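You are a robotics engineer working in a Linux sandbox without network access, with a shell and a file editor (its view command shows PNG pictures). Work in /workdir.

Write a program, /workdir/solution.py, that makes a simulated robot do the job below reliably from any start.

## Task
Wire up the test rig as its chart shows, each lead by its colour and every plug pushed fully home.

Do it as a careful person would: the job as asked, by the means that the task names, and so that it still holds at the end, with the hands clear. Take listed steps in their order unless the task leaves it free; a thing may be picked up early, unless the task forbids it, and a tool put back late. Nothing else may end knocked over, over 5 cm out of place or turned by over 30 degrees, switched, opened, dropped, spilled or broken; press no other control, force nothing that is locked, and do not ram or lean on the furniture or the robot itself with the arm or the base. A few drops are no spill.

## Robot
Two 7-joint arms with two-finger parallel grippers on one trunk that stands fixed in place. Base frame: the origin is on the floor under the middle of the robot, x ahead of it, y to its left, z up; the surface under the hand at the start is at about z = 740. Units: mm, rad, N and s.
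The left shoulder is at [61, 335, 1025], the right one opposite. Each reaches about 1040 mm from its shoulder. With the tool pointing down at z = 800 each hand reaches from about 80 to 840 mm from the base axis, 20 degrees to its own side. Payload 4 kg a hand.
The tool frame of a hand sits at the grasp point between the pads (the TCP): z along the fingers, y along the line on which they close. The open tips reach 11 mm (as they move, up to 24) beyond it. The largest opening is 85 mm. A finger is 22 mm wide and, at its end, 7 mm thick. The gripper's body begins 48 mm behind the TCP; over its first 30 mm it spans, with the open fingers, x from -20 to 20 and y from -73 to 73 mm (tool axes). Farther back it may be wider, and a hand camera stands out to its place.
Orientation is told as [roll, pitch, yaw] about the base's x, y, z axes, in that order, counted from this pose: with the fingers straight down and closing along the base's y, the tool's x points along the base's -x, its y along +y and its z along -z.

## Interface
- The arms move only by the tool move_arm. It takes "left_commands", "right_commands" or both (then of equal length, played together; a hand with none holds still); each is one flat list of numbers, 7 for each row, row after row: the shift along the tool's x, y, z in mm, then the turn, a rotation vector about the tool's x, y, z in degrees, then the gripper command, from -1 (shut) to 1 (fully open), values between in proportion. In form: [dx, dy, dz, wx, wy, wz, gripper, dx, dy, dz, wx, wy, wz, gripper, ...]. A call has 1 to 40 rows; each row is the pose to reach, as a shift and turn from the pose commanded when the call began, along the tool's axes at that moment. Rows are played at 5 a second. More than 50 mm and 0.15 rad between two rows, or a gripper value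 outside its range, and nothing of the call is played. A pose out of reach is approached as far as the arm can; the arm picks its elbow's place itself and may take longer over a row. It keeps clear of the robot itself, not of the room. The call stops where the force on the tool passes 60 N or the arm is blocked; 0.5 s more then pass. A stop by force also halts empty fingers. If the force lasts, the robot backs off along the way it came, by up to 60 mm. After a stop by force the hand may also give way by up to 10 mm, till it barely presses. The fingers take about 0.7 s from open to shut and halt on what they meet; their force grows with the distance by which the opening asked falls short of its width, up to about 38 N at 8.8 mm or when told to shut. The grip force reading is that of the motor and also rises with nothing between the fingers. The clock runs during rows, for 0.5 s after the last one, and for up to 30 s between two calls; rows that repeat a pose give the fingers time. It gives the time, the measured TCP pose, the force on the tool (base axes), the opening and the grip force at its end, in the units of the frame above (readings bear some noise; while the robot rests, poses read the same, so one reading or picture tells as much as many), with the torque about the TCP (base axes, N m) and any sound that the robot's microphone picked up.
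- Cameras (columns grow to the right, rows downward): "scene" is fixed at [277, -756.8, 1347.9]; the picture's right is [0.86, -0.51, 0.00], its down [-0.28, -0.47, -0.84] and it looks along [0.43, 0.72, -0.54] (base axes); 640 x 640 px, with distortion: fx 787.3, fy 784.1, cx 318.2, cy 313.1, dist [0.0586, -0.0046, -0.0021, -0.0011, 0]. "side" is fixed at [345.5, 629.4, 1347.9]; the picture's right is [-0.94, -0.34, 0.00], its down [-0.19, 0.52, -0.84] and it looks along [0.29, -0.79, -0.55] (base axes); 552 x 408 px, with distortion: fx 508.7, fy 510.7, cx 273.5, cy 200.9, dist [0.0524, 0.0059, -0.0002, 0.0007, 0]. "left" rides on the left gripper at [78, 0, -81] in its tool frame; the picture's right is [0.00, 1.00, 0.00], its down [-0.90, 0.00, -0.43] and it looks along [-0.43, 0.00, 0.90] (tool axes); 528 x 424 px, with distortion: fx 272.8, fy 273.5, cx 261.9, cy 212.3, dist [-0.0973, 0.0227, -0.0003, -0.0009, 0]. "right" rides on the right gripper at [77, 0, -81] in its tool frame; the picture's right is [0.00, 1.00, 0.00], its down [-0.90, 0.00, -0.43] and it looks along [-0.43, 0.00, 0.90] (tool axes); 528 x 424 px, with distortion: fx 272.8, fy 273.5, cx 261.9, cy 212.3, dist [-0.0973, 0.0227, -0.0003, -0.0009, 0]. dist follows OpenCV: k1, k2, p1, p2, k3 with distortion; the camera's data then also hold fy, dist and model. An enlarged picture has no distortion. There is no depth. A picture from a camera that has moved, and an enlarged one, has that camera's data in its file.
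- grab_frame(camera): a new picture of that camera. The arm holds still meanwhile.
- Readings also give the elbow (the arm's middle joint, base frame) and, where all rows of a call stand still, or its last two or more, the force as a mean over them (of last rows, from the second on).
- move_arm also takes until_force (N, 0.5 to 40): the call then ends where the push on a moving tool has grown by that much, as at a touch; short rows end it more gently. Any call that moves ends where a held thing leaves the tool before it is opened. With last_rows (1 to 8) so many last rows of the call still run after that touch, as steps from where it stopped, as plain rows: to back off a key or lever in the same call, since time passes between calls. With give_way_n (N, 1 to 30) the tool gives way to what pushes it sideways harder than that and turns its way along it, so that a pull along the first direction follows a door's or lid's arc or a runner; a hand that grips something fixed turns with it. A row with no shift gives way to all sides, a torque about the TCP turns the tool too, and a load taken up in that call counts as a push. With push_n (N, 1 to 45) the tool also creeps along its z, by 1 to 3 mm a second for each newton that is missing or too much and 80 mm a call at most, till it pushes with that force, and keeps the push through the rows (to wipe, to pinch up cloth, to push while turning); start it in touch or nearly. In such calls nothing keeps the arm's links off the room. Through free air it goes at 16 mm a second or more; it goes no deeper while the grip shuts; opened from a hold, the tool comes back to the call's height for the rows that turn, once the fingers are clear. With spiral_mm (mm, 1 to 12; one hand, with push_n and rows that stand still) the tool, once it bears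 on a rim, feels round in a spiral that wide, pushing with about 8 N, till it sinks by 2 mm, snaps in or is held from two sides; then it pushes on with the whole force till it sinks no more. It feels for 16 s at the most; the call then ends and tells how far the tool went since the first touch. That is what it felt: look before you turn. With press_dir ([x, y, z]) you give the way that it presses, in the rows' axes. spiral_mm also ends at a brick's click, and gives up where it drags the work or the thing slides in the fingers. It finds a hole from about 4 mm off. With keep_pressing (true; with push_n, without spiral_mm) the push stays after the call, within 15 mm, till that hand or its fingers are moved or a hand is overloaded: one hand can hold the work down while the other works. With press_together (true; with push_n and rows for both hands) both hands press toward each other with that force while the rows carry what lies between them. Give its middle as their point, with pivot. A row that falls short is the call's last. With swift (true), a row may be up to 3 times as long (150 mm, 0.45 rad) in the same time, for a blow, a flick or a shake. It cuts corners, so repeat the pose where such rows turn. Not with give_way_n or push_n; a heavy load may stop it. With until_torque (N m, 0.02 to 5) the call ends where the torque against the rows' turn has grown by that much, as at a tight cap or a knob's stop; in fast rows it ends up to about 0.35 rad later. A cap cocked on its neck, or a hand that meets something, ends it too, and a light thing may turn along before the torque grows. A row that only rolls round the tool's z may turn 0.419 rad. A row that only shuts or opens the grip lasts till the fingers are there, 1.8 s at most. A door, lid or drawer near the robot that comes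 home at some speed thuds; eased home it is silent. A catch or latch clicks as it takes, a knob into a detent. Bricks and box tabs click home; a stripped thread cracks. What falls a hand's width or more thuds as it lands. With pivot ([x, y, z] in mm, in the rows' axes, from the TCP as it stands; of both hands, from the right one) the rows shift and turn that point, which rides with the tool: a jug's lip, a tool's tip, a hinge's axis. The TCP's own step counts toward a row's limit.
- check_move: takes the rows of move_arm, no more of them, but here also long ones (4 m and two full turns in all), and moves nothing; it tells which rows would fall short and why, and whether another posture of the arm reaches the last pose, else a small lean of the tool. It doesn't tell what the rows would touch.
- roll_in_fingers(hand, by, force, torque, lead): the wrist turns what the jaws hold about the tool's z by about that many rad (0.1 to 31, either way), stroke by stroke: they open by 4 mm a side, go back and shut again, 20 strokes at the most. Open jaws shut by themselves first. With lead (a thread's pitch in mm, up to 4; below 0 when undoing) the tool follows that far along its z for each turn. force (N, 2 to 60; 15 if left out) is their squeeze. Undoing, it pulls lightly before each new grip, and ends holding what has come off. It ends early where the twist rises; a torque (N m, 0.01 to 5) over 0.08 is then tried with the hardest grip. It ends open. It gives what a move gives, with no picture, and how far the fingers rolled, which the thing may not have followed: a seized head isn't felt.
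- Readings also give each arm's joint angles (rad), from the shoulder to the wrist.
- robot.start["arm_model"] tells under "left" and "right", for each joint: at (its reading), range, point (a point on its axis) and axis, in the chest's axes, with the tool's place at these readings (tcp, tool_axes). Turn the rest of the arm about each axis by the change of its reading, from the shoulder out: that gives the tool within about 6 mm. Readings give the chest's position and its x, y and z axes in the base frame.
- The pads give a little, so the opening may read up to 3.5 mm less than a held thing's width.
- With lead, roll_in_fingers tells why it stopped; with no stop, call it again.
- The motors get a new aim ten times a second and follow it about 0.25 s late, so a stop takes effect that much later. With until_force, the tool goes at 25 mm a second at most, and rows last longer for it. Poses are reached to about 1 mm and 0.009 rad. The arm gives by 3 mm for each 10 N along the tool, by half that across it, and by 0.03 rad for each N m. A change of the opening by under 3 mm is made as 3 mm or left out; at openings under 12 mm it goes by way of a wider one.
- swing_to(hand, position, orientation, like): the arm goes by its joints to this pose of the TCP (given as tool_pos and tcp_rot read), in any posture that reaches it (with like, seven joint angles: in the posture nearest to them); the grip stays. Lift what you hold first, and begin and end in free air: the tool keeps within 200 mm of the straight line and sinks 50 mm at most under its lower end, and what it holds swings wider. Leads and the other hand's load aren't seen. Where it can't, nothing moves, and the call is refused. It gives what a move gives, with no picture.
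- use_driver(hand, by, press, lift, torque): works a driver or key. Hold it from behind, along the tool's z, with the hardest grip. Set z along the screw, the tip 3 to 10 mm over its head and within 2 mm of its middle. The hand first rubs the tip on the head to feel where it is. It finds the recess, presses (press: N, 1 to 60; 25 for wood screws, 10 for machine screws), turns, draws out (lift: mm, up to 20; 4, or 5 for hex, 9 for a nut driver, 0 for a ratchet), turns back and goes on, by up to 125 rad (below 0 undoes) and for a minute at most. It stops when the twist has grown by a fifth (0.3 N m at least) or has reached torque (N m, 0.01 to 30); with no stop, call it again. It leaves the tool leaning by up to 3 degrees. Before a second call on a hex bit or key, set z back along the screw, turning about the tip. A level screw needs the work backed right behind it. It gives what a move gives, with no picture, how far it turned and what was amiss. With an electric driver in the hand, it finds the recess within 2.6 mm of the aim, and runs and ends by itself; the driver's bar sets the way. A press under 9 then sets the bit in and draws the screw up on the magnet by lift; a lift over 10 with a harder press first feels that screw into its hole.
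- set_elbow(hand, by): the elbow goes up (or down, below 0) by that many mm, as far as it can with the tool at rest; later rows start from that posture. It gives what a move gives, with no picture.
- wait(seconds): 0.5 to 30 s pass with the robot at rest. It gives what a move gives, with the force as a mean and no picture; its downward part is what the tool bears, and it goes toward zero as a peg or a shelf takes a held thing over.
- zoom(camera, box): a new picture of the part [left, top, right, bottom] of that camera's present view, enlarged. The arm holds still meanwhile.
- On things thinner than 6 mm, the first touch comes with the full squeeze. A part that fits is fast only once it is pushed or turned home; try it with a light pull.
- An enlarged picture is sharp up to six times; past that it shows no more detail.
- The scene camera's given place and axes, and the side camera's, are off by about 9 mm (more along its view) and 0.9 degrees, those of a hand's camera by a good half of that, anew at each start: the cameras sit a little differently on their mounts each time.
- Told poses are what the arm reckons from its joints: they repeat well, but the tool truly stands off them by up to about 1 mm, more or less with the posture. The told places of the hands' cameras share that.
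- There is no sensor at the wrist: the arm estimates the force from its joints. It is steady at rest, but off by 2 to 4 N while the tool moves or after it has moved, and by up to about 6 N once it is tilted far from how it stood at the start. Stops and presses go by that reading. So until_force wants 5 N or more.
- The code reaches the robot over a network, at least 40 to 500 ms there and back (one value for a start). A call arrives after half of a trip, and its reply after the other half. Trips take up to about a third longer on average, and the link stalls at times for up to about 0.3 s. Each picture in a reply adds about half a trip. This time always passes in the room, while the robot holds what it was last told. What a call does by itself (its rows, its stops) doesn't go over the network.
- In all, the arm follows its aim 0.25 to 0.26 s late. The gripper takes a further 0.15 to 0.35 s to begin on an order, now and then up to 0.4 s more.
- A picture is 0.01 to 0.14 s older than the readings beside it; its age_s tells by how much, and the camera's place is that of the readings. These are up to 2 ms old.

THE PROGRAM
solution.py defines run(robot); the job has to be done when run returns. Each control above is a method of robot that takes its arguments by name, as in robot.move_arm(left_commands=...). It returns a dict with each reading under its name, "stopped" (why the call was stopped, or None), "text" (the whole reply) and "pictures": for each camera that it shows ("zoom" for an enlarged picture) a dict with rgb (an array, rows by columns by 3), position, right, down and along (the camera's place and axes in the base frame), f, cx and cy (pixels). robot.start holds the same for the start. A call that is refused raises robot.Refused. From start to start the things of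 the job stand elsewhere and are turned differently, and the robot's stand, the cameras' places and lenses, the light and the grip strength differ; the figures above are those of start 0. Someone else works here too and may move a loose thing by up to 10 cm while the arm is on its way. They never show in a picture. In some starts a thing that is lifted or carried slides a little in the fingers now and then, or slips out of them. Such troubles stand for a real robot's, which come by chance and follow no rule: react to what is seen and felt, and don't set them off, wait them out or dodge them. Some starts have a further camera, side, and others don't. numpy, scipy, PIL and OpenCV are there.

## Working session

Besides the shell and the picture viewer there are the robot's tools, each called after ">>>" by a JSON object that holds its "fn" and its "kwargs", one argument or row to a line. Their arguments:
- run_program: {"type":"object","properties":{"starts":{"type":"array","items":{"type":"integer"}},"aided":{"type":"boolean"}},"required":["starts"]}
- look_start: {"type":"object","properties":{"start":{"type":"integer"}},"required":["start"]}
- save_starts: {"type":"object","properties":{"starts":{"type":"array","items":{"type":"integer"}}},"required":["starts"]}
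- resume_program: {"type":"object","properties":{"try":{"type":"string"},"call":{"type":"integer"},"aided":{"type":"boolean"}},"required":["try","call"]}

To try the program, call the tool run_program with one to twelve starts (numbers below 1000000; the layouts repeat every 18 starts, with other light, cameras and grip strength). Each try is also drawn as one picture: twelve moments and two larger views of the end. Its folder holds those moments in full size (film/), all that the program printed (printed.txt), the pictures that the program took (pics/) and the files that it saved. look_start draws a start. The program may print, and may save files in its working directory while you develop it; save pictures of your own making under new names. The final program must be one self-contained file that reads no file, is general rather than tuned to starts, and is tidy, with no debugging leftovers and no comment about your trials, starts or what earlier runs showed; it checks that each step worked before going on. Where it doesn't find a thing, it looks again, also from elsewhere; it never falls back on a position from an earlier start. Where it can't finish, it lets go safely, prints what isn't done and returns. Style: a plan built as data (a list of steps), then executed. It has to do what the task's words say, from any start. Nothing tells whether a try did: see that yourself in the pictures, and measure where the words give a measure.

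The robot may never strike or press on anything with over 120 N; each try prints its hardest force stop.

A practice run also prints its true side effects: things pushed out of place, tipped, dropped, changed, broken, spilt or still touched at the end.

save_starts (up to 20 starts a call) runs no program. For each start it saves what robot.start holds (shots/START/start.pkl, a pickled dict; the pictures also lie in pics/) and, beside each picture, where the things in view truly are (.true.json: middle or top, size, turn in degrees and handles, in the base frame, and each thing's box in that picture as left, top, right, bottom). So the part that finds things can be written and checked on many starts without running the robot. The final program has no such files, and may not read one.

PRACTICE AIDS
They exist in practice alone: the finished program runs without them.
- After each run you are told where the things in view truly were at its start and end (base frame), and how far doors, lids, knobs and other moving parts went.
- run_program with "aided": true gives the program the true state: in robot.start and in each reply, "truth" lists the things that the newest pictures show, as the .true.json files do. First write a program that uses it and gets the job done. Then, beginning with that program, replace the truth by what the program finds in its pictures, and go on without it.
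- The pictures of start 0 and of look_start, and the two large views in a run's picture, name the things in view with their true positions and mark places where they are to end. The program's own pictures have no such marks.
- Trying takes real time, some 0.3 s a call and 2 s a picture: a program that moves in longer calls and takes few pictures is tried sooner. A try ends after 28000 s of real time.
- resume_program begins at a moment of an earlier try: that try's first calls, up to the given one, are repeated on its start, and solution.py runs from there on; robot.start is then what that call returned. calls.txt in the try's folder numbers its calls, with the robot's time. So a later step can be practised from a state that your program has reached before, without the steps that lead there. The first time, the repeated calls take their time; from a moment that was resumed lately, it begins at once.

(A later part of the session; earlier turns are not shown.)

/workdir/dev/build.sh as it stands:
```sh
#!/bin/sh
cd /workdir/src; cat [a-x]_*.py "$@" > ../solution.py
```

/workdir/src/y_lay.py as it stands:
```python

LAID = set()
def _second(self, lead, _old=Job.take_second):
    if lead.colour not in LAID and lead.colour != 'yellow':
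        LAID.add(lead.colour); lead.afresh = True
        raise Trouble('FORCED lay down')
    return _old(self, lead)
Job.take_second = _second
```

>>> {"fn": "run_program", "kwargs": {
  "starts": [2008,2005]
}}

```text
start 2008: the program ran to its end; ended at 566 s after 487 calls; force stops 0; side effects: none; picture: runs/043_start2008/film.png
truly, at the start (base frame, mm): blue lead middle [771.0, -268.0, 743.0]; blue plug middle [793.0, -193.0, 745.0], turned -32.0 degrees; blue plug middle [829.0, -215.0, 745.0], turned -32.0 degrees; yellow lead middle [627.0, -291.0, 743.0]; yellow plug middle [657.0, -218.0, 745.0], turned -38.0 degrees; yellow plug middle [690.0, -244.0, 745.0], turned -38.0 degrees; orange lead middle [529.0, -167.0, 743.0]; orange plug middle [471.0, -115.0, 745.0], turned 32.0 degrees; orange plug middle [506.0, -92.0, 745.0], turned 32.0 degrees; green lead middle [659.0, 289.0, 742.0]; green plug middle [687.0, 221.0, 743.0], turned 39.0 degrees; green plug middle [719.0, 247.0, 743.0], turned 39.0 degrees; purple lead middle [524.0, 201.0, 742.0]; purple plug middle [527.0, 127.0, 743.0], turned 18.0 degrees; purple plug middle [566.0, 140.0, 743.0], turned 18.0 degrees; motor heatsink middle [560.0, 550.0, 749.0], turned -90.0 degrees
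truly, at the end (base frame, mm): blue lead middle [696.0, -32.0, 880.0]; blue plug middle [693.0, -84.0, 824.0], turned 17.0 degrees; blue plug middle [693.0, 5.0, 794.0], turned 56.0 degrees; yellow lead middle [666.0, -32.0, 880.0]; yellow plug middle [665.0, -84.0, 823.0], turned 16.0 degrees; yellow plug middle [665.0, 5.0, 793.0], turned 57.0 degrees; orange lead middle [638.0, -31.0, 880.0]; orange plug middle [637.0, -84.0, 824.0], turned 8.0 degrees; orange plug middle [637.0, 5.0, 793.0], turned 55.0 degrees; green lead middle [676.0, 140.0, 850.0]; green plug middle [705.0, 172.0, 808.0], turned -89.0 degrees; green plug middle [630.0, 156.0, 778.0], turned -90.0 degrees; purple lead middle [663.0, 107.0, 844.0]; purple plug middle [630.0, 126.0, 778.0], turned -90.0 degrees; purple plug middle [643.0, 59.0, 794.0], turned -90.0 degrees; car wheel middle [740.0, 521.0, 774.0], turned -90.0 degrees
done: all leads are plugged in as the chart shows
SETBACKS
  0
HOME [2, 2, 2, 2, 2] lag [0.7 1.2 3.5]

start 2005: the program ran to its end; ended at 482 s after 451 calls; force stops 0; side effects: none; picture: runs/043_start2005/film.png
truly, at the start (base frame, mm): blue lead middle [752.0, -362.0, 743.0]; blue plug middle [753.0, -284.0, 745.0], turned -16.0 degrees; blue plug middle [793.0, -295.0, 745.0], turned -16.0 degrees; yellow lead middle [492.0, -306.0, 743.0]; yellow plug middle [471.0, -231.0, 745.0], turned 0.0 degrees; yellow plug middle [513.0, -231.0, 745.0], turned 1.0 degrees; orange lead middle [492.0, -378.0, 745.0]; orange plug middle [452.0, -310.0, 745.0], turned 16.0 degrees; orange plug middle [494.0, -300.0, 745.0], turned 13.0 degrees; green lead middle [639.0, 254.0, 742.0]; green plug middle [635.0, 180.0, 743.0], turned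 14.0 degrees; green plug middle [675.0, 190.0, 743.0], turned 14.0 degrees; purple lead middle [410.0, 143.0, 742.0]; purple plug middle [429.0, 71.0, 743.0], turned 31.0 degrees; purple plug middle [465.0, 93.0, 743.0], turned 31.0 degrees
truly, at the end (base frame, mm): blue lead middle [645.0, -131.0, 880.0]; blue plug middle [643.0, -184.0, 824.0], turned 17.0 degrees; blue plug middle [643.0, -95.0, 793.0], turned 59.0 degrees; yellow lead middle [618.0, -132.0, 880.0]; yellow plug middle [615.0, -184.0, 823.0], turned 13.0 degrees; yellow plug middle [615.0, -95.0, 793.0], turned 54.0 degrees; orange lead middle [590.0, -133.0, 880.0]; orange plug middle [587.0, -184.0, 824.0], turned 10.0 degrees; orange plug middle [587.0, -95.0, 793.0], turned 55.0 degrees; green lead middle [624.0, 41.0, 852.0]; green plug middle [655.0, 72.0, 808.0], turned -90.0 degrees; green plug middle [580.0, 56.0, 778.0], turned -89.0 degrees; purple lead middle [609.0, 7.0, 847.0]; purple plug middle [580.0, 26.0, 778.0], turned -89.0 degrees; purple plug middle [593.0, -41.0, 794.0], turned -89.0 degrees; motor heatsink middle [510.0, 450.0, 749.0], turned -90.0 degrees
done: all leads are plugged in as the chart shows
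SETBACKS
  1
  105s pickup: the orange lead is in the way of the yellow one
HOME [2, 2, 2, 2, 2] lag [0.7 1.2 2.6]
```

```bash
cd /workdir; grep -B7 -A6 "MOVE" runs/043_start2008/log.txt | grep -v "tip \|ring " | sed 's/array//g; s/  */ /g' | cut -c1-260; sh dev/build.sh y_dbg.py y_lay.py
```

```text
(no output)
```

>>> {"fn": "run_program", "kwargs": {
  "starts": [2002,2004,2006,2009,2011,2012]
}}

```text
start 2002: the program ran to its end; ended at 1139 s after 981 calls; force stops 0; side effects: none; picture: runs/044_start2002/film.png
truly, at the start (base frame, mm): blue lead middle [796.0, -353.0, 743.0]; blue plug middle [760.0, -284.0, 745.0], turned 11.0 degrees; blue plug middle [802.0, -275.0, 745.0], turned 12.0 degrees; yellow lead middle [662.0, -299.0, 743.0]; yellow plug middle [643.0, -224.0, 745.0], turned -1.0 degrees; yellow plug middle [685.0, -224.0, 745.0], turned -1.0 degrees; orange lead middle [481.0, -280.0, 743.0]; orange plug middle [511.0, -207.0, 745.0], turned -38.0 degrees; orange plug middle [544.0, -233.0, 745.0], turned -38.0 degrees; green lead middle [713.0, 288.0, 742.0]; green plug middle [696.0, 216.0, 743.0], turned 3.0 degrees; green plug middle [738.0, 218.0, 743.0], turned 3.0 degrees; purple lead middle [523.0, 283.0, 742.0]; purple plug middle [521.0, 209.0, 743.0], turned 15.0 degrees; purple plug middle [562.0, 220.0, 743.0], turned 15.0 degrees
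truly, at the end (base frame, mm): blue lead middle [683.0, -84.0, 879.0]; blue plug middle [693.0, -45.0, 793.0], turned -7.0 degrees; blue plug middle [693.0, -134.0, 824.0], turned -55.0 degrees; yellow lead middle [666.0, -81.0, 880.0]; yellow plug middle [665.0, -134.0, 824.0], turned 17.0 degrees; yellow plug middle [665.0, -45.0, 794.0], turned 55.0 degrees; orange lead middle [622.0, -85.0, 877.0]; orange plug middle [637.0, -45.0, 793.0], turned 15.0 degrees; orange plug middle [637.0, -134.0, 824.0], turned -62.0 degrees; green lead middle [491.0, -79.0, 745.0]; green plug middle [480.0, -84.0, 744.0], turned -168.0 degrees; green plug middle [543.0, -52.0, 751.0], turned -110.0 degrees; purple lead middle [638.0, 30.0, 788.0]; purple plug middle [643.0, 9.0, 794.0], turned -89.0 degrees; purple plug middle [630.0, 76.0, 778.0], turned -91.0 degrees; motor heatsink middle [560.0, 500.0, 749.0], turned -90.0 degrees
not done: green lead at servo IN, green lead at receiver CH1
SETBACKS
  14
  49s takefirst: FORCED lay down
  268s takefirst: FORCED lay down
  406s takefirst: FORCED lay down
  480s takesecond: the fingers did not get the purple plug
  576s takefirst: FORCED lay down
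  652s measureplugs: the green plug sits badly in the left hand
  771s takesecond: the fingers did not get the green plug
  792s takesecond: the fingers did not get the green plug
HOME [2, 2, 2, 2, 0] lag [ 0.8  1.4 31.1]

start 2004: the program ran to its end; ended at 828 s after 672 calls; force stops 0; side effects: none; picture: runs/044_start2004/film.png
truly, at the start (base frame, mm): blue lead middle [769.0, -263.0, 743.0]; blue plug middle [757.0, -186.0, 745.0], turned -6.0 degrees; blue plug middle [799.0, -191.0, 745.0], turned -6.0 degrees; yellow lead middle [628.0, -254.0, 743.0]; yellow plug middle [640.0, -177.0, 745.0], turned -24.0 degrees; yellow plug middle [679.0, -194.0, 745.0], turned -24.0 degrees; orange lead middle [564.0, -244.0, 743.0]; orange plug middle [560.0, -165.0, 745.0], turned -12.0 degrees; orange plug middle [601.0, -174.0, 745.0], turned -12.0 degrees; green lead middle [695.0, 313.0, 742.0]; green plug middle [691.0, 239.0, 743.0], turned 13.0 degrees; green plug middle [732.0, 249.0, 743.0], turned 13.0 degrees; purple lead middle [527.0, 262.0, 742.0]; purple plug middle [514.0, 189.0, 743.0], turned 6.0 degrees; purple plug middle [556.0, 193.0, 743.0], turned 6.0 degrees; motor heatsink middle [560.0, 550.0, 749.0], turned -90.0 degrees
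truly, at the end (base frame, mm): blue lead middle [696.0, -31.0, 880.0]; blue plug middle [693.0, -84.0, 824.0], turned 13.0 degrees; blue plug middle [693.0, 5.0, 794.0], turned 56.0 degrees; yellow lead middle [668.0, -31.0, 880.0]; yellow plug middle [665.0, -84.0, 824.0], turned 18.0 degrees; yellow plug middle [665.0, 5.0, 794.0], turned 57.0 degrees; orange lead middle [637.0, -31.0, 880.0]; orange plug middle [637.0, -84.0, 824.0], turned -4.0 degrees; orange plug middle [637.0, 5.0, 793.0], turned 57.0 degrees; green lead middle [681.0, 181.0, 803.0]; green plug middle [630.0, 156.0, 778.0], turned 91.0 degrees; green plug middle [705.0, 172.0, 808.0], turned -90.0 degrees; purple lead middle [673.0, 95.0, 802.0]; purple plug middle [643.0, 59.0, 794.0], turned 90.0 degrees; purple plug middle [630.0, 126.0, 778.0], turned -90.0 degrees; motor heatsink middle [560.0, 550.0, 749.0], turned -90.0 degrees
done: all leads are plugged in as the chart shows
SETBACKS
  19
  51s takefirst: FORCED lay down
  276s takefirst: FORCED lay down
  413s takefirst: FORCED lay down
  490s measureplugs: the purple plug sits badly in the left hand
  594s takefirst: FORCED lay down
  671s measureplugs: the green plug sits badly in the left hand
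  762s pluginR: the right hand fell short of its aim
  766s takestock: the right hand fell short of its aim
HOME [2, 2, 2, 2, 2] lag [  0.8   1.5 100.4]

start 2006: the program ran to its end; ended at 882 s after 655 calls; force stops 0; side effects: none; picture: runs/044_start2006/film.png
truly, at the start (base frame, mm): blue lead middle [773.0, -252.0, 743.0]; blue plug middle [776.0, -174.0, 745.0], turned -17.0 degrees; blue plug middle [816.0, -187.0, 745.0], turned -17.0 degrees; yellow lead middle [585.0, -266.0, 743.0]; yellow plug middle [567.0, -190.0, 745.0], turned -2.0 degrees; yellow plug middle [609.0, -192.0, 745.0], turned -2.0 degrees; orange lead middle [432.0, -184.0, 743.0]; orange plug middle [430.0, -106.0, 745.0], turned -14.0 degrees; orange plug middle [471.0, -116.0, 745.0], turned -14.0 degrees; green lead middle [653.0, 335.0, 742.0]; green plug middle [632.0, 264.0, 743.0], turned 0.0 degrees; green plug middle [674.0, 265.0, 743.0], turned 0.0 degrees; purple lead middle [464.0, 287.0, 742.0]; purple plug middle [429.0, 222.0, 743.0], turned -12.0 degrees; purple plug middle [470.0, 213.0, 743.0], turned -12.0 degrees
truly, at the end (base frame, mm): blue lead middle [630.0, -35.0, 878.0]; blue plug middle [643.0, 5.0, 794.0], turned 9.0 degrees; blue plug middle [643.0, -84.0, 824.0], turned -60.0 degrees; yellow lead middle [616.0, -31.0, 880.0]; yellow plug middle [615.0, -84.0, 824.0], turned 23.0 degrees; yellow plug middle [615.0, 5.0, 794.0], turned 65.0 degrees; orange lead middle [589.0, -32.0, 880.0]; orange plug middle [587.0, -84.0, 824.0], turned 4.0 degrees; orange plug middle [587.0, 5.0, 794.0], turned 57.0 degrees; green lead middle [641.0, 170.0, 818.0]; green plug middle [580.0, 156.0, 778.0], turned 91.0 degrees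; green plug middle [655.0, 172.0, 808.0], turned -89.0 degrees; purple lead middle [589.0, 117.0, 806.0]; purple plug middle [593.0, 59.0, 794.0], turned 90.0 degrees; purple plug middle [580.0, 125.0, 778.0], turned -90.0 degrees; motor heatsink middle [510.0, 550.0, 749.0], turned -90.0 degrees
done: all leads are plugged in as the chart shows
SETBACKS
  8
  56s takefirst: FORCED lay down
  301s takefirst: FORCED lay down
  458s takefirst: FORCED lay down
  496s pickup: the hands would touch
  538s measureplugs: the purple plug sits badly in the left hand
  675s takefirst: FORCED lay down
  758s measureplugs: the green plug sits badly in the left hand
  796s takesecond: the green plug does not come to rest
HOME [2, 2, 2, 2, 2] lag [0.8 1.4 2.9]

start 2009: the program ran to its end; ended at 725 s after 610 calls; force stops 0; side effects: none; picture: runs/044_start2009/film.png
truly, at the start (base frame, mm): blue lead middle [857.0, -343.0, 743.0]; blue plug middle [800.0, -290.0, 745.0], turned 32.0 degrees; blue plug middle [835.0, -268.0, 745.0], turned 32.0 degrees; yellow lead middle [734.0, -408.0, 743.0]; yellow plug middle [704.0, -336.0, 745.0], turned 7.0 degrees; yellow plug middle [745.0, -331.0, 745.0], turned 8.0 degrees; orange lead middle [512.0, -333.0, 743.0]; orange plug middle [483.0, -260.0, 745.0], turned 6.0 degrees; orange plug middle [524.0, -256.0, 745.0], turned 6.0 degrees; green lead middle [749.0, 248.0, 742.0]; green plug middle [743.0, 174.0, 743.0], turned 12.0 degrees; green plug middle [784.0, 183.0, 743.0], turned 12.0 degrees; purple lead middle [596.0, 192.0, 742.0]; purple plug middle [622.0, 123.0, 743.0], turned 36.0 degrees; purple plug middle [655.0, 147.0, 743.0], turned 36.0 degrees
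truly, at the end (base frame, mm): blue lead middle [733.0, -135.0, 879.0]; blue plug middle [743.0, -95.0, 794.0], turned -7.0 degrees; blue plug middle [743.0, -184.0, 824.0], turned -54.0 degrees; yellow lead middle [716.0, -131.0, 880.0]; yellow plug middle [715.0, -184.0, 823.0], turned 10.0 degrees; yellow plug middle [715.0, -95.0, 794.0], turned 58.0 degrees; orange lead middle [675.0, -135.0, 878.0]; orange plug middle [687.0, -95.0, 794.0], turned 10.0 degrees; orange plug middle [687.0, -184.0, 823.0], turned -59.0 degrees; green lead middle [712.0, 40.0, 851.0]; green plug middle [680.0, 56.0, 778.0], turned 90.0 degrees; green plug middle [755.0, 73.0, 808.0], turned 88.0 degrees; purple lead middle [707.0, 5.0, 848.0]; purple plug middle [680.0, 27.0, 778.0], turned -91.0 degrees; purple plug middle [693.0, -41.0, 794.0], turned -91.0 degrees; motor heatsink middle [610.0, 450.0, 749.0], turned -90.0 degrees
done: all leads are plugged in as the chart shows
SETBACKS
  5
  52s takefirst: FORCED lay down
  288s takefirst: FORCED lay down
  430s takefirst: FORCED lay down
  577s takefirst: FORCED lay down
  659s measureplugs: the green plug sits badly in the left hand
HOME [2, 2, 2, 2, 2] lag [0.8 1.5 3.3]

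start 2011: the program ran to its end; ended at 705 s after 596 calls; force stops 0; side effects: none; picture: runs/044_start2011/film.png
truly, at the start (base frame, mm): blue lead middle [804.0, -363.0, 743.0]; blue plug middle [779.0, -289.0, 745.0], turned 3.0 degrees; blue plug middle [821.0, -287.0, 745.0], turned 4.0 degrees; yellow lead middle [717.0, -407.0, 743.0]; yellow plug middle [698.0, -331.0, 745.0], turned -2.0 degrees; yellow plug middle [740.0, -333.0, 745.0], turned -1.0 degrees; orange lead middle [623.0, -260.0, 755.0]; orange plug middle [575.0, -204.0, 746.0], turned 29.0 degrees; orange plug middle [611.0, -183.0, 746.0], turned 29.0 degrees; green lead middle [797.0, 219.0, 742.0]; green plug middle [743.0, 167.0, 743.0], turned -29.0 degrees; green plug middle [780.0, 146.0, 743.0], turned -29.0 degrees; purple lead middle [575.0, 140.0, 742.0]; purple plug middle [583.0, 66.0, 743.0], turned 22.0 degrees; purple plug middle [620.0, 82.0, 743.0], turned 21.0 degrees
truly, at the end (base frame, mm): blue lead middle [733.0, -134.0, 878.0]; blue plug middle [743.0, -95.0, 793.0], turned 12.0 degrees; blue plug middle [743.0, -184.0, 824.0], turned -52.0 degrees; yellow lead middle [716.0, -131.0, 880.0]; yellow plug middle [715.0, -184.0, 824.0], turned 7.0 degrees; yellow plug middle [715.0, -95.0, 794.0], turned 57.0 degrees; orange lead middle [694.0, -127.0, 877.0]; orange plug middle [687.0, -95.0, 794.0], turned -23.0 degrees; orange plug middle [687.0, -184.0, 823.0], turned -73.0 degrees; green lead middle [722.0, 43.0, 855.0]; green plug middle [755.0, 72.0, 808.0], turned -89.0 degrees; green plug middle [680.0, 56.0, 778.0], turned -89.0 degrees; purple lead middle [651.0, -17.0, 824.0]; purple plug middle [693.0, -41.0,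 794.0], turned 90.0 degrees; purple plug middle [680.0, 26.0, 778.0], turned 89.0 degrees; motor heatsink middle [610.0, 450.0, 749.0], turned -90.0 degrees
done: all leads are plugged in as the chart shows
SETBACKS
  4
  60s takefirst: FORCED lay down
  292s takefirst: FORCED lay down
  438s takefirst: FORCED lay down
  587s takefirst: FORCED lay down
HOME [2, 2, 2, 2, 2] lag [0.8 1.4 3.1]

start 2012: the program ran to its end; ended at 715 s after 626 calls; force stops 0; side effects: none; picture: runs/044_start2012/film.png
truly, at the start (base frame, mm): blue lead middle [743.0, -455.0, 743.0]; blue plug middle [713.0, -383.0, 745.0], turned 7.0 degrees; blue plug middle [755.0, -378.0, 745.0], turned 7.0 degrees; yellow lead middle [617.0, -448.0, 743.0]; yellow plug middle [614.0, -370.0, 745.0], turned -14.0 degrees; yellow plug middle [655.0, -380.0, 745.0], turned -14.0 degrees; orange lead middle [440.0, -334.0, 743.0]; orange plug middle [396.0, -269.0, 745.0], turned 18.0 degrees; orange plug middle [436.0, -255.0, 745.0], turned 18.0 degrees; green lead middle [735.0, 127.0, 742.0]; green plug middle [679.0, 79.0, 743.0], turned -32.0 degrees; green plug middle [715.0, 56.0, 743.0], turned -32.0 degrees; purple lead middle [445.0, 74.0, 742.0]; purple plug middle [461.0, 1.0, 743.0], turned 28.0 degrees; purple plug middle [498.0, 21.0, 743.0], turned 28.0 degrees; wiring chart middle [874.0, -109.0, 873.0], turned -89.0 degrees
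truly, at the end (base frame, mm): blue lead middle [634.0, -184.0, 879.0]; blue plug middle [643.0, -145.0, 794.0], turned -8.0 degrees; blue plug middle [643.0, -234.0, 824.0], turned -58.0 degrees; yellow lead middle [616.0, -181.0, 880.0]; yellow plug middle [615.0, -234.0, 824.0], turned 15.0 degrees; yellow plug middle [615.0, -145.0, 794.0], turned 56.0 degrees; orange lead middle [588.0, -179.0, 880.0]; orange plug middle [587.0, -145.0, 793.0], turned -124.0 degrees; orange plug middle [587.0, -234.0, 824.0], turned -177.0 degrees; green lead middle [624.0, -11.0, 852.0]; green plug middle [655.0, 22.0, 808.0], turned -91.0 degrees; green plug middle [580.0, 6.0, 778.0], turned -89.0 degrees; purple lead middle [605.0, -45.0, 788.0]; purple plug middle [580.0, -24.0, 778.0], turned 91.0 degrees; purple plug middle [593.0, -90.0, 794.0], turned 91.0 degrees; motor heatsink middle [510.0, 400.0, 749.0], turned -90.0 degrees
done: all leads are plugged in as the chart shows
SETBACKS
  4
  66s takefirst: FORCED lay down
  284s takefirst: FORCED lay down
  444s takefirst: FORCED lay down
  588s takefirst: FORCED lay down
HOME [2, 2, 2, 2, 2] lag [0.8 1.4 3. ]
```

```bash
cd /workdir; ls src dev; wc -l src/*.py; ls runs | tail -20
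```

```text
dev:
build.sh
c1.py
c2.py
cal0.pkl
e1.py
e2.py
e3.py
e4.py
e5.py
e6.py
e7.py
ed.py
final_029.py
final_038.py
hullv.py
kin.py
lg.sh
load.py
mk.py
mont.py
mp.py
obs.pkl
s1.py
s2.py
st_pinch.py
t_board.py
t_col.py
t_dims.py
t_flip.py
t_fp.py
t_gap.py
t_geo.py
t_k2.py
t_k3.py
t_k4.py
t_k5.py
t_l3.py
t_lead.py
t_loop.py
t_many.py
t_p4.py
t_plug.py
t_plug2.py
t_plug3.py
t_rig.py
t_rig2.py
t_rig3.py
t_rig4.py
t_rig5.py
t_rigpick.py
t_ring2.py
t_ring3.py
t_ring4.py
t_ring5.py
t_st.py
t_top.py
t_tw.py
t_x.py
xh.py
xlib.py

src:
a_base.py
b_rig.py
c_chart.py
d_lead.py
e_plug.py
f_poses.py
g_job.py
h_plan.py
y_dbg.py
y_fault.py
y_lay.py
y_move.py
z_elbow.py
z_hull.py
z_mech.py
z_peek.py
z_peek2.py
z_pinch.py
z_pinch2.py
z_shed.py
z_survey.py
   457 src/a_base.py
   127 src/b_rig.py
    61 src/c_chart.py
   173 src/d_lead.py
   196 src/e_plug.py
   153 src/f_poses.py
   589 src/g_job.py
    81 src/h_plan.py
   102 src/y_dbg.py
    21 src/y_fault.py
     8 src/y_lay.py
    19 src/y_move.py
    46 src/z_elbow.py
    35 src/z_hull.py
   119 src/z_mech.py
    26 src/z_peek.py
    26 src/z_peek2.py
     9 src/z_pinch.py
    33 src/z_pinch2.py
    28 src/z_shed.py
    26 src/z_survey.py
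  2335 total
038_start2011
038_start2012
039_start2005
040_start2005
041_start2003
041_start2005
041_start2010
041_start2011
042_start2003
042_start2005
042_start2010
042_start2011
043_start2005
043_start2008
044_start2002
044_start2004
044_start2006
044_start2009
044_start2011
044_start2012
```

```bash
cd /workdir; grep -n -i "short" runs/044_start2004/log.txt | cut -c1-200 | head -40; echo; tail -60 runs/044_start2002/log.txt | cut -c1-200
```

```text
372:      ! c547 ['right hand out of reach, approached as far as the arm can: row 1 (row 1: the arm would meet the other arm; short by 7.0 mm and 0.0 rad)']
373:    MOVE the right hand fell short of its aim withdraw 1456 [('right', array([ -0. ,  -0.1, 100.4]), 662, array([ 0.5,  1.3, -1.4,  1.1,  1.5,  1.6,  1.6]))]
374:setback: the right hand fell short of its aim
377:      ! c550 ['right hand out of reach, approached as far as the arm can: row 1 (row 1: the arm would meet the other arm; short by 15.0 mm and 0.0 rad)']
378:    MOVE the right hand fell short of its aim let_go 1447 [('right', array([-12. ,  -0.4,  43.4]), 633, array([ 0.5,  1.3, -1.4,  1.1,  1.5,  1.6,  1.6]))]
379:setback: the right hand fell short of its aim
382:      ! c553 ['right hand out of reach, approached as far as the arm can: row 1 (row 1: the arm would meet the other arm; short by 15.0 mm and 0.0 rad)']
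383:    MOVE the right hand fell short of its aim let_go 1447 [('right', array([-12. ,  -0.4,  43.4]), 633, array([ 0.5,  1.3, -1.4,  1.1,  1.5,  1.6,  1.6]))]
384:setback: the right hand fell short of its aim
387:      ! c556 ['right hand out of reach, approached as far as the arm can: row 1 (row 1: the arm would meet the other arm; short by 15.0 mm and 0.0 rad)']
388:    MOVE the right hand fell short of its aim let_go 1447 [('right', array([-12. ,  -0.4,  43.4]), 633, array([ 0.5,  1.3, -1.4,  1.1,  1.5,  1.6,  1.6]))]
389:setback: the right hand fell short of its aim
392:      ! c559 ['right hand out of reach, approached as far as the arm can: row 1 (row 1: the arm would meet the other arm; short by 15.0 mm and 0.0 rad)']
393:    MOVE the right hand fell short of its aim let_go 1447 [('right', array([-12. ,  -0.4,  43.4]), 633, array([ 0.5,  1.3, -1.4,  1.1,  1.5,  1.6,  1.6]))]
394:setback: the right hand fell short of its aim
397:      ! c562 ['right hand out of reach, approached as far as the arm can: row 1 (row 1: the arm would meet the other arm; short by 15.0 mm and 0.0 rad)']
398:    MOVE the right hand fell short of its aim let_go 1447 [('right', array([-12. ,  -0.4,  43.4]), 633, array([ 0.5,  1.3, -1.4,  1.1,  1.5,  1.6,  1.6]))]
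399:setback: the right hand fell short of its aim
402:      ! c565 ['right hand out of reach, approached as far as the arm can: row 1 (row 1: the arm would meet the other arm; short by 15.0 mm and 0.0 rad)']
403:    MOVE the right hand fell short of its aim let_go 1447 [('right', array([-12. ,  -0.4,  43.4]), 633, array([ 0.5,  1.3, -1.4,  1.1,  1.5,  1.6,  1.6]))]
404:setback: the right hand fell short of its aim
407:      ! c568 ['right hand out of reach, approached as far as the arm can: row 1 (row 1: the arm would meet the other arm; short by 15.0 mm and 0.0 rad)']
408:    MOVE the right hand fell short of its aim let_go 1447 [('right', array([-12. ,  -0.4,  43.5]), 633, array([ 0.5,  1.3, -1.4,  1.1,  1.5,  1.6,  1.6]))]
409:setback: the right hand fell short of its aim
412:      ! c571 ['right hand out of reach, approached as far as the arm can: row 1 (row 1: the arm would meet the other arm; short by 15.0 mm and 0.0 rad)']
413:    MOVE the right hand fell short of its aim let_go 1447 [('right', array([-12. ,  -0.4,  43.3]), 633, array([ 0.5,  1.3, -1.4,  1.1,  1.5,  1.6,  1.6]))]
414:setback: the right hand fell short of its aim
417:      ! c574 ['right hand out of reach, approached as far as the arm can: row 1 (row 1: the arm would meet the other arm; short by 15.0 mm and 0.0 rad)']
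418:    MOVE the right hand fell short of its aim let_go 1447 [('right', array([-12. ,  -0.4,  43.4]), 633, array([ 0.5,  1.3, -1.4,  1.1,  1.5,  1.6,  1.6]))]
419:setback: the right hand fell short of its aim
422:      ! c577 ['right hand out of reach, approached as far as the arm can: row 1 (row 1: the arm would meet the other arm; short by 15.0 mm and 0.0 rad)']
423:    MOVE the right hand fell short of its aim let_go 1447 [('right', array([-12. ,  -0.4,  43.4]), 633, array([ 0.5,  1.3, -1.4,  1.1,  1.5,  1.6,  1.6]))]
424:setback: the right hand fell short of its aim
427:      ! c580 ['right hand out of reach, approached as far as the arm can: row 1 (row 1: the arm would meet the other arm; short by 15.0 mm and 0.0 rad)']
428:    MOVE the right hand fell short of its aim let_go 1447 [('right', array([-12. ,  -0.4,  43.4]), 633, array([ 0.5,  1.3, -1.4,  1.1,  1.5,  1.6,  1.6]))]
429:setback: the right hand fell short of its aim
432:      ! c583 ['right hand out of reach, approached as far as the arm can: row 1 (row 1: the arm would meet the other arm; short by 15.0 mm and 0.0 rad)']
433:    MOVE the right hand fell short of its aim let_go 1447 [('right', array([-12. ,  -0.4,  43.5]), 633, array([ 0.5,  1.3, -1.4,  1.1,  1.5,  1.6,  1.6]))]
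434:setback: the right hand fell short of its aim

    choice  tool z [ 37.1  75.2 -54.5] yaw -1
    p198 plugs [(array([ 3.4, -1.2,  1.2]), 'tilt', array([ -3.4, -55.8,  11.3]), 'yaw -7', 'err', None)] true 
    choice  tool z [ 44.8  68.5 -57.4] yaw -9
    p199 plugs [(array([ 0.2, -0.7, -0.1]), 'tilt', array([ 12.5, -55.2,   7.1]), 'yaw 10', 'err', None)] true 
    choice  tool z [ 29.9  79.6 -52.5] yaw -1
    elbow right 1360.1 -> 1273.2 [1.1 0.6 0.5] [-0.7  1.  -1.8  2.   1.5  0.6  1.1]
    p200 plugs [(array([0.1, 1.7, 0.2]), 'tilt', array([ -6. , -55.8,  10. ]), 'yaw -10', 'err', None)] true 
setback: the green plug does not come to rest
[1031 s c757 p200] take_stock  [] w 1.3 25.9
    margins [((0.15, 6), 1224), ((0.24, 6), 1106)]
[1031 s c757 p200] take_first green [] w 1.3 25.9
    p201 plugs [(array([-7.6, 20.7, 24. ]), 'tilt', array([-12.1, -54.9,   9.3]), 'yaw -14', 'err', None)] true 
    choice  tool z [ 37.1  81.5 -44.6] yaw 10
    p202 plugs [(array([-3.5, -0.8, -1.2]), 'tilt', array([  0.3, -56. ,  10.8]), 'yaw -2', 'err', None)] true 
    choice  tool z [ 40.1  76.  -51.1] yaw 2
    p203 plugs [(array([ 0.4, -0.5, -0.5]), 'tilt', array([ 15.4, -54.5,   6.4]), 'yaw 13', 'err', None)] true 
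    choice  tool z [ 19.2  83.9 -50.9] yaw 6
    p204 plugs [(array([ 0.1,  0.9, -0.1]), 'tilt', array([ -9. , -55.3,  10.2]), 'yaw -13', 'err', None)] true 
    choice  tool z [ 35.7  74.7 -56.1] yaw -2
    p205 plugs [(array([-0.5, -0.8, -0.3]), 'tilt', array([ -1.5, -55.6,  12.2]), 'yaw -6', 'err', None)] true 
    choice  tool z [ 41.8  70.5 -57.3] yaw -4
    grip right 0 -> 11.2 corner [ 535.8    1.4 1035.4]
    grip left 26.0 -> 26.2 corner [ 540.1    1.6 1139.8]
    margins [((0.46, 6), 1295), ((0.46, 4), 1076)]
[1053 s c772 p205] take_second green [] w 26.2 11.2
    p206 plugs [(array([ 82.1, -31. ,  32.9]), 'tilt', array([20.4, 42.6, 31.9]), 'yaw -51', 'err', None)] true 
    choice  tool z [ 13.1 -91.3 -38.7] yaw -65
    p207 plugs [] true []
    p208 plugs [] true []
    p209 plugs [(array([ 92.3, -49.8,  26. ]), 'tilt', array([16. , 44.2, 32.2]), 'yaw -11', 'err', None)] true 
    choice  tool z [ 44.8 -62.  -64.4] yaw -19
    p210 plugs [] true []
    p211 plugs [] true []
    p212 plugs [(array([ 91.2, -46.9,  13. ]), 'tilt', array([-13.2,  37.3,  41. ]), 'yaw 22', 'err', None)] true 
    choice  tool z [ 76.2 -19.1 -61.8] yaw 6
    p213 plugs [] true []
    p214 plugs [] true []
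    p215 plugs [] true []
    p216 plugs [(array([ 89.6, -18.2,  16.1]), 'tilt', array([-44.4,  18.4,  30.6]), 'yaw -63', 'err', None)] true 
    choice FACE 19 tool z [ 78.3 -58.7 -20.5] yaw -40
    p217 plugs [] true []
    p218 plugs [(array([ 23.2, -52.3,  39.5]), 'tilt', array([13.9, 52.2, 18.1]), 'yaw -66', 'err', None)] true 
    choice FACE 25 tool z [ 19.1 -97.3  13.1] yaw -81
    p219 plugs [(array([-24.6,   3.5,   0.1]), 'tilt', array([ 30.6,  46.4, -12.6]), 'yaw -23', 'err', None)] true 
    choice  tool z [  7.9 -92.7  36.7] yaw -116
    p220 plugs [(array([ 3.7, -5.3,  4. ]), 'tilt', array([17.4, 54.3, -1.1]), 'yaw -17', 'err', None)] true 
    choice  tool z [ -7.8 -99.6   3.2] yaw -98
    p221 plugs [(array([-0.4, -0.9, -0.9]), 'tilt', array([ 6. , 56.5,  4. ]), 'yaw -10', 'err', None)] true 
    choice  tool z [-37.1 -83.5  40.6] yaw -134
      ! c808 ['the left wrist leant on something, up to 27 N', 'stopped in row 7 (left hand): the arm was blocked (hand on something outside); the commanded pose is now the measured one']
    MOVE stopped in row 7 (left hand): the arm was blocked (hand on something outside); the commanded pose is now the measured one take 1428 [('left', array([-12.6, -25.1,   4.5]), 674, array([-0.2,  
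setback: stopped in row 7 (left hand): the arm was blocked (hand on something outside); the commanded pose is now the measured one
[1115 s c808 p221] take_stock  [] w 26.2 10.9
    margins [((-1.67, 6), 934), ((0.1, 6), 1227)]
[1115 s c808 p221] lay_down green [] w 26.2 10.9
    grip right 26.0 -> 25.9 corner [ 477.2 -109.8  760.4]
    margins [((-1.67, 6), 940), ((0.01, 7), 1148)]
[1136 s c817 p223] stand_clear  [] w 26.2 25.9
    margins [((-0.74, 6), 1443), ((0.65, 4), 1317)]
not done: green lead at servo IN, green lead at receiver CH1
```

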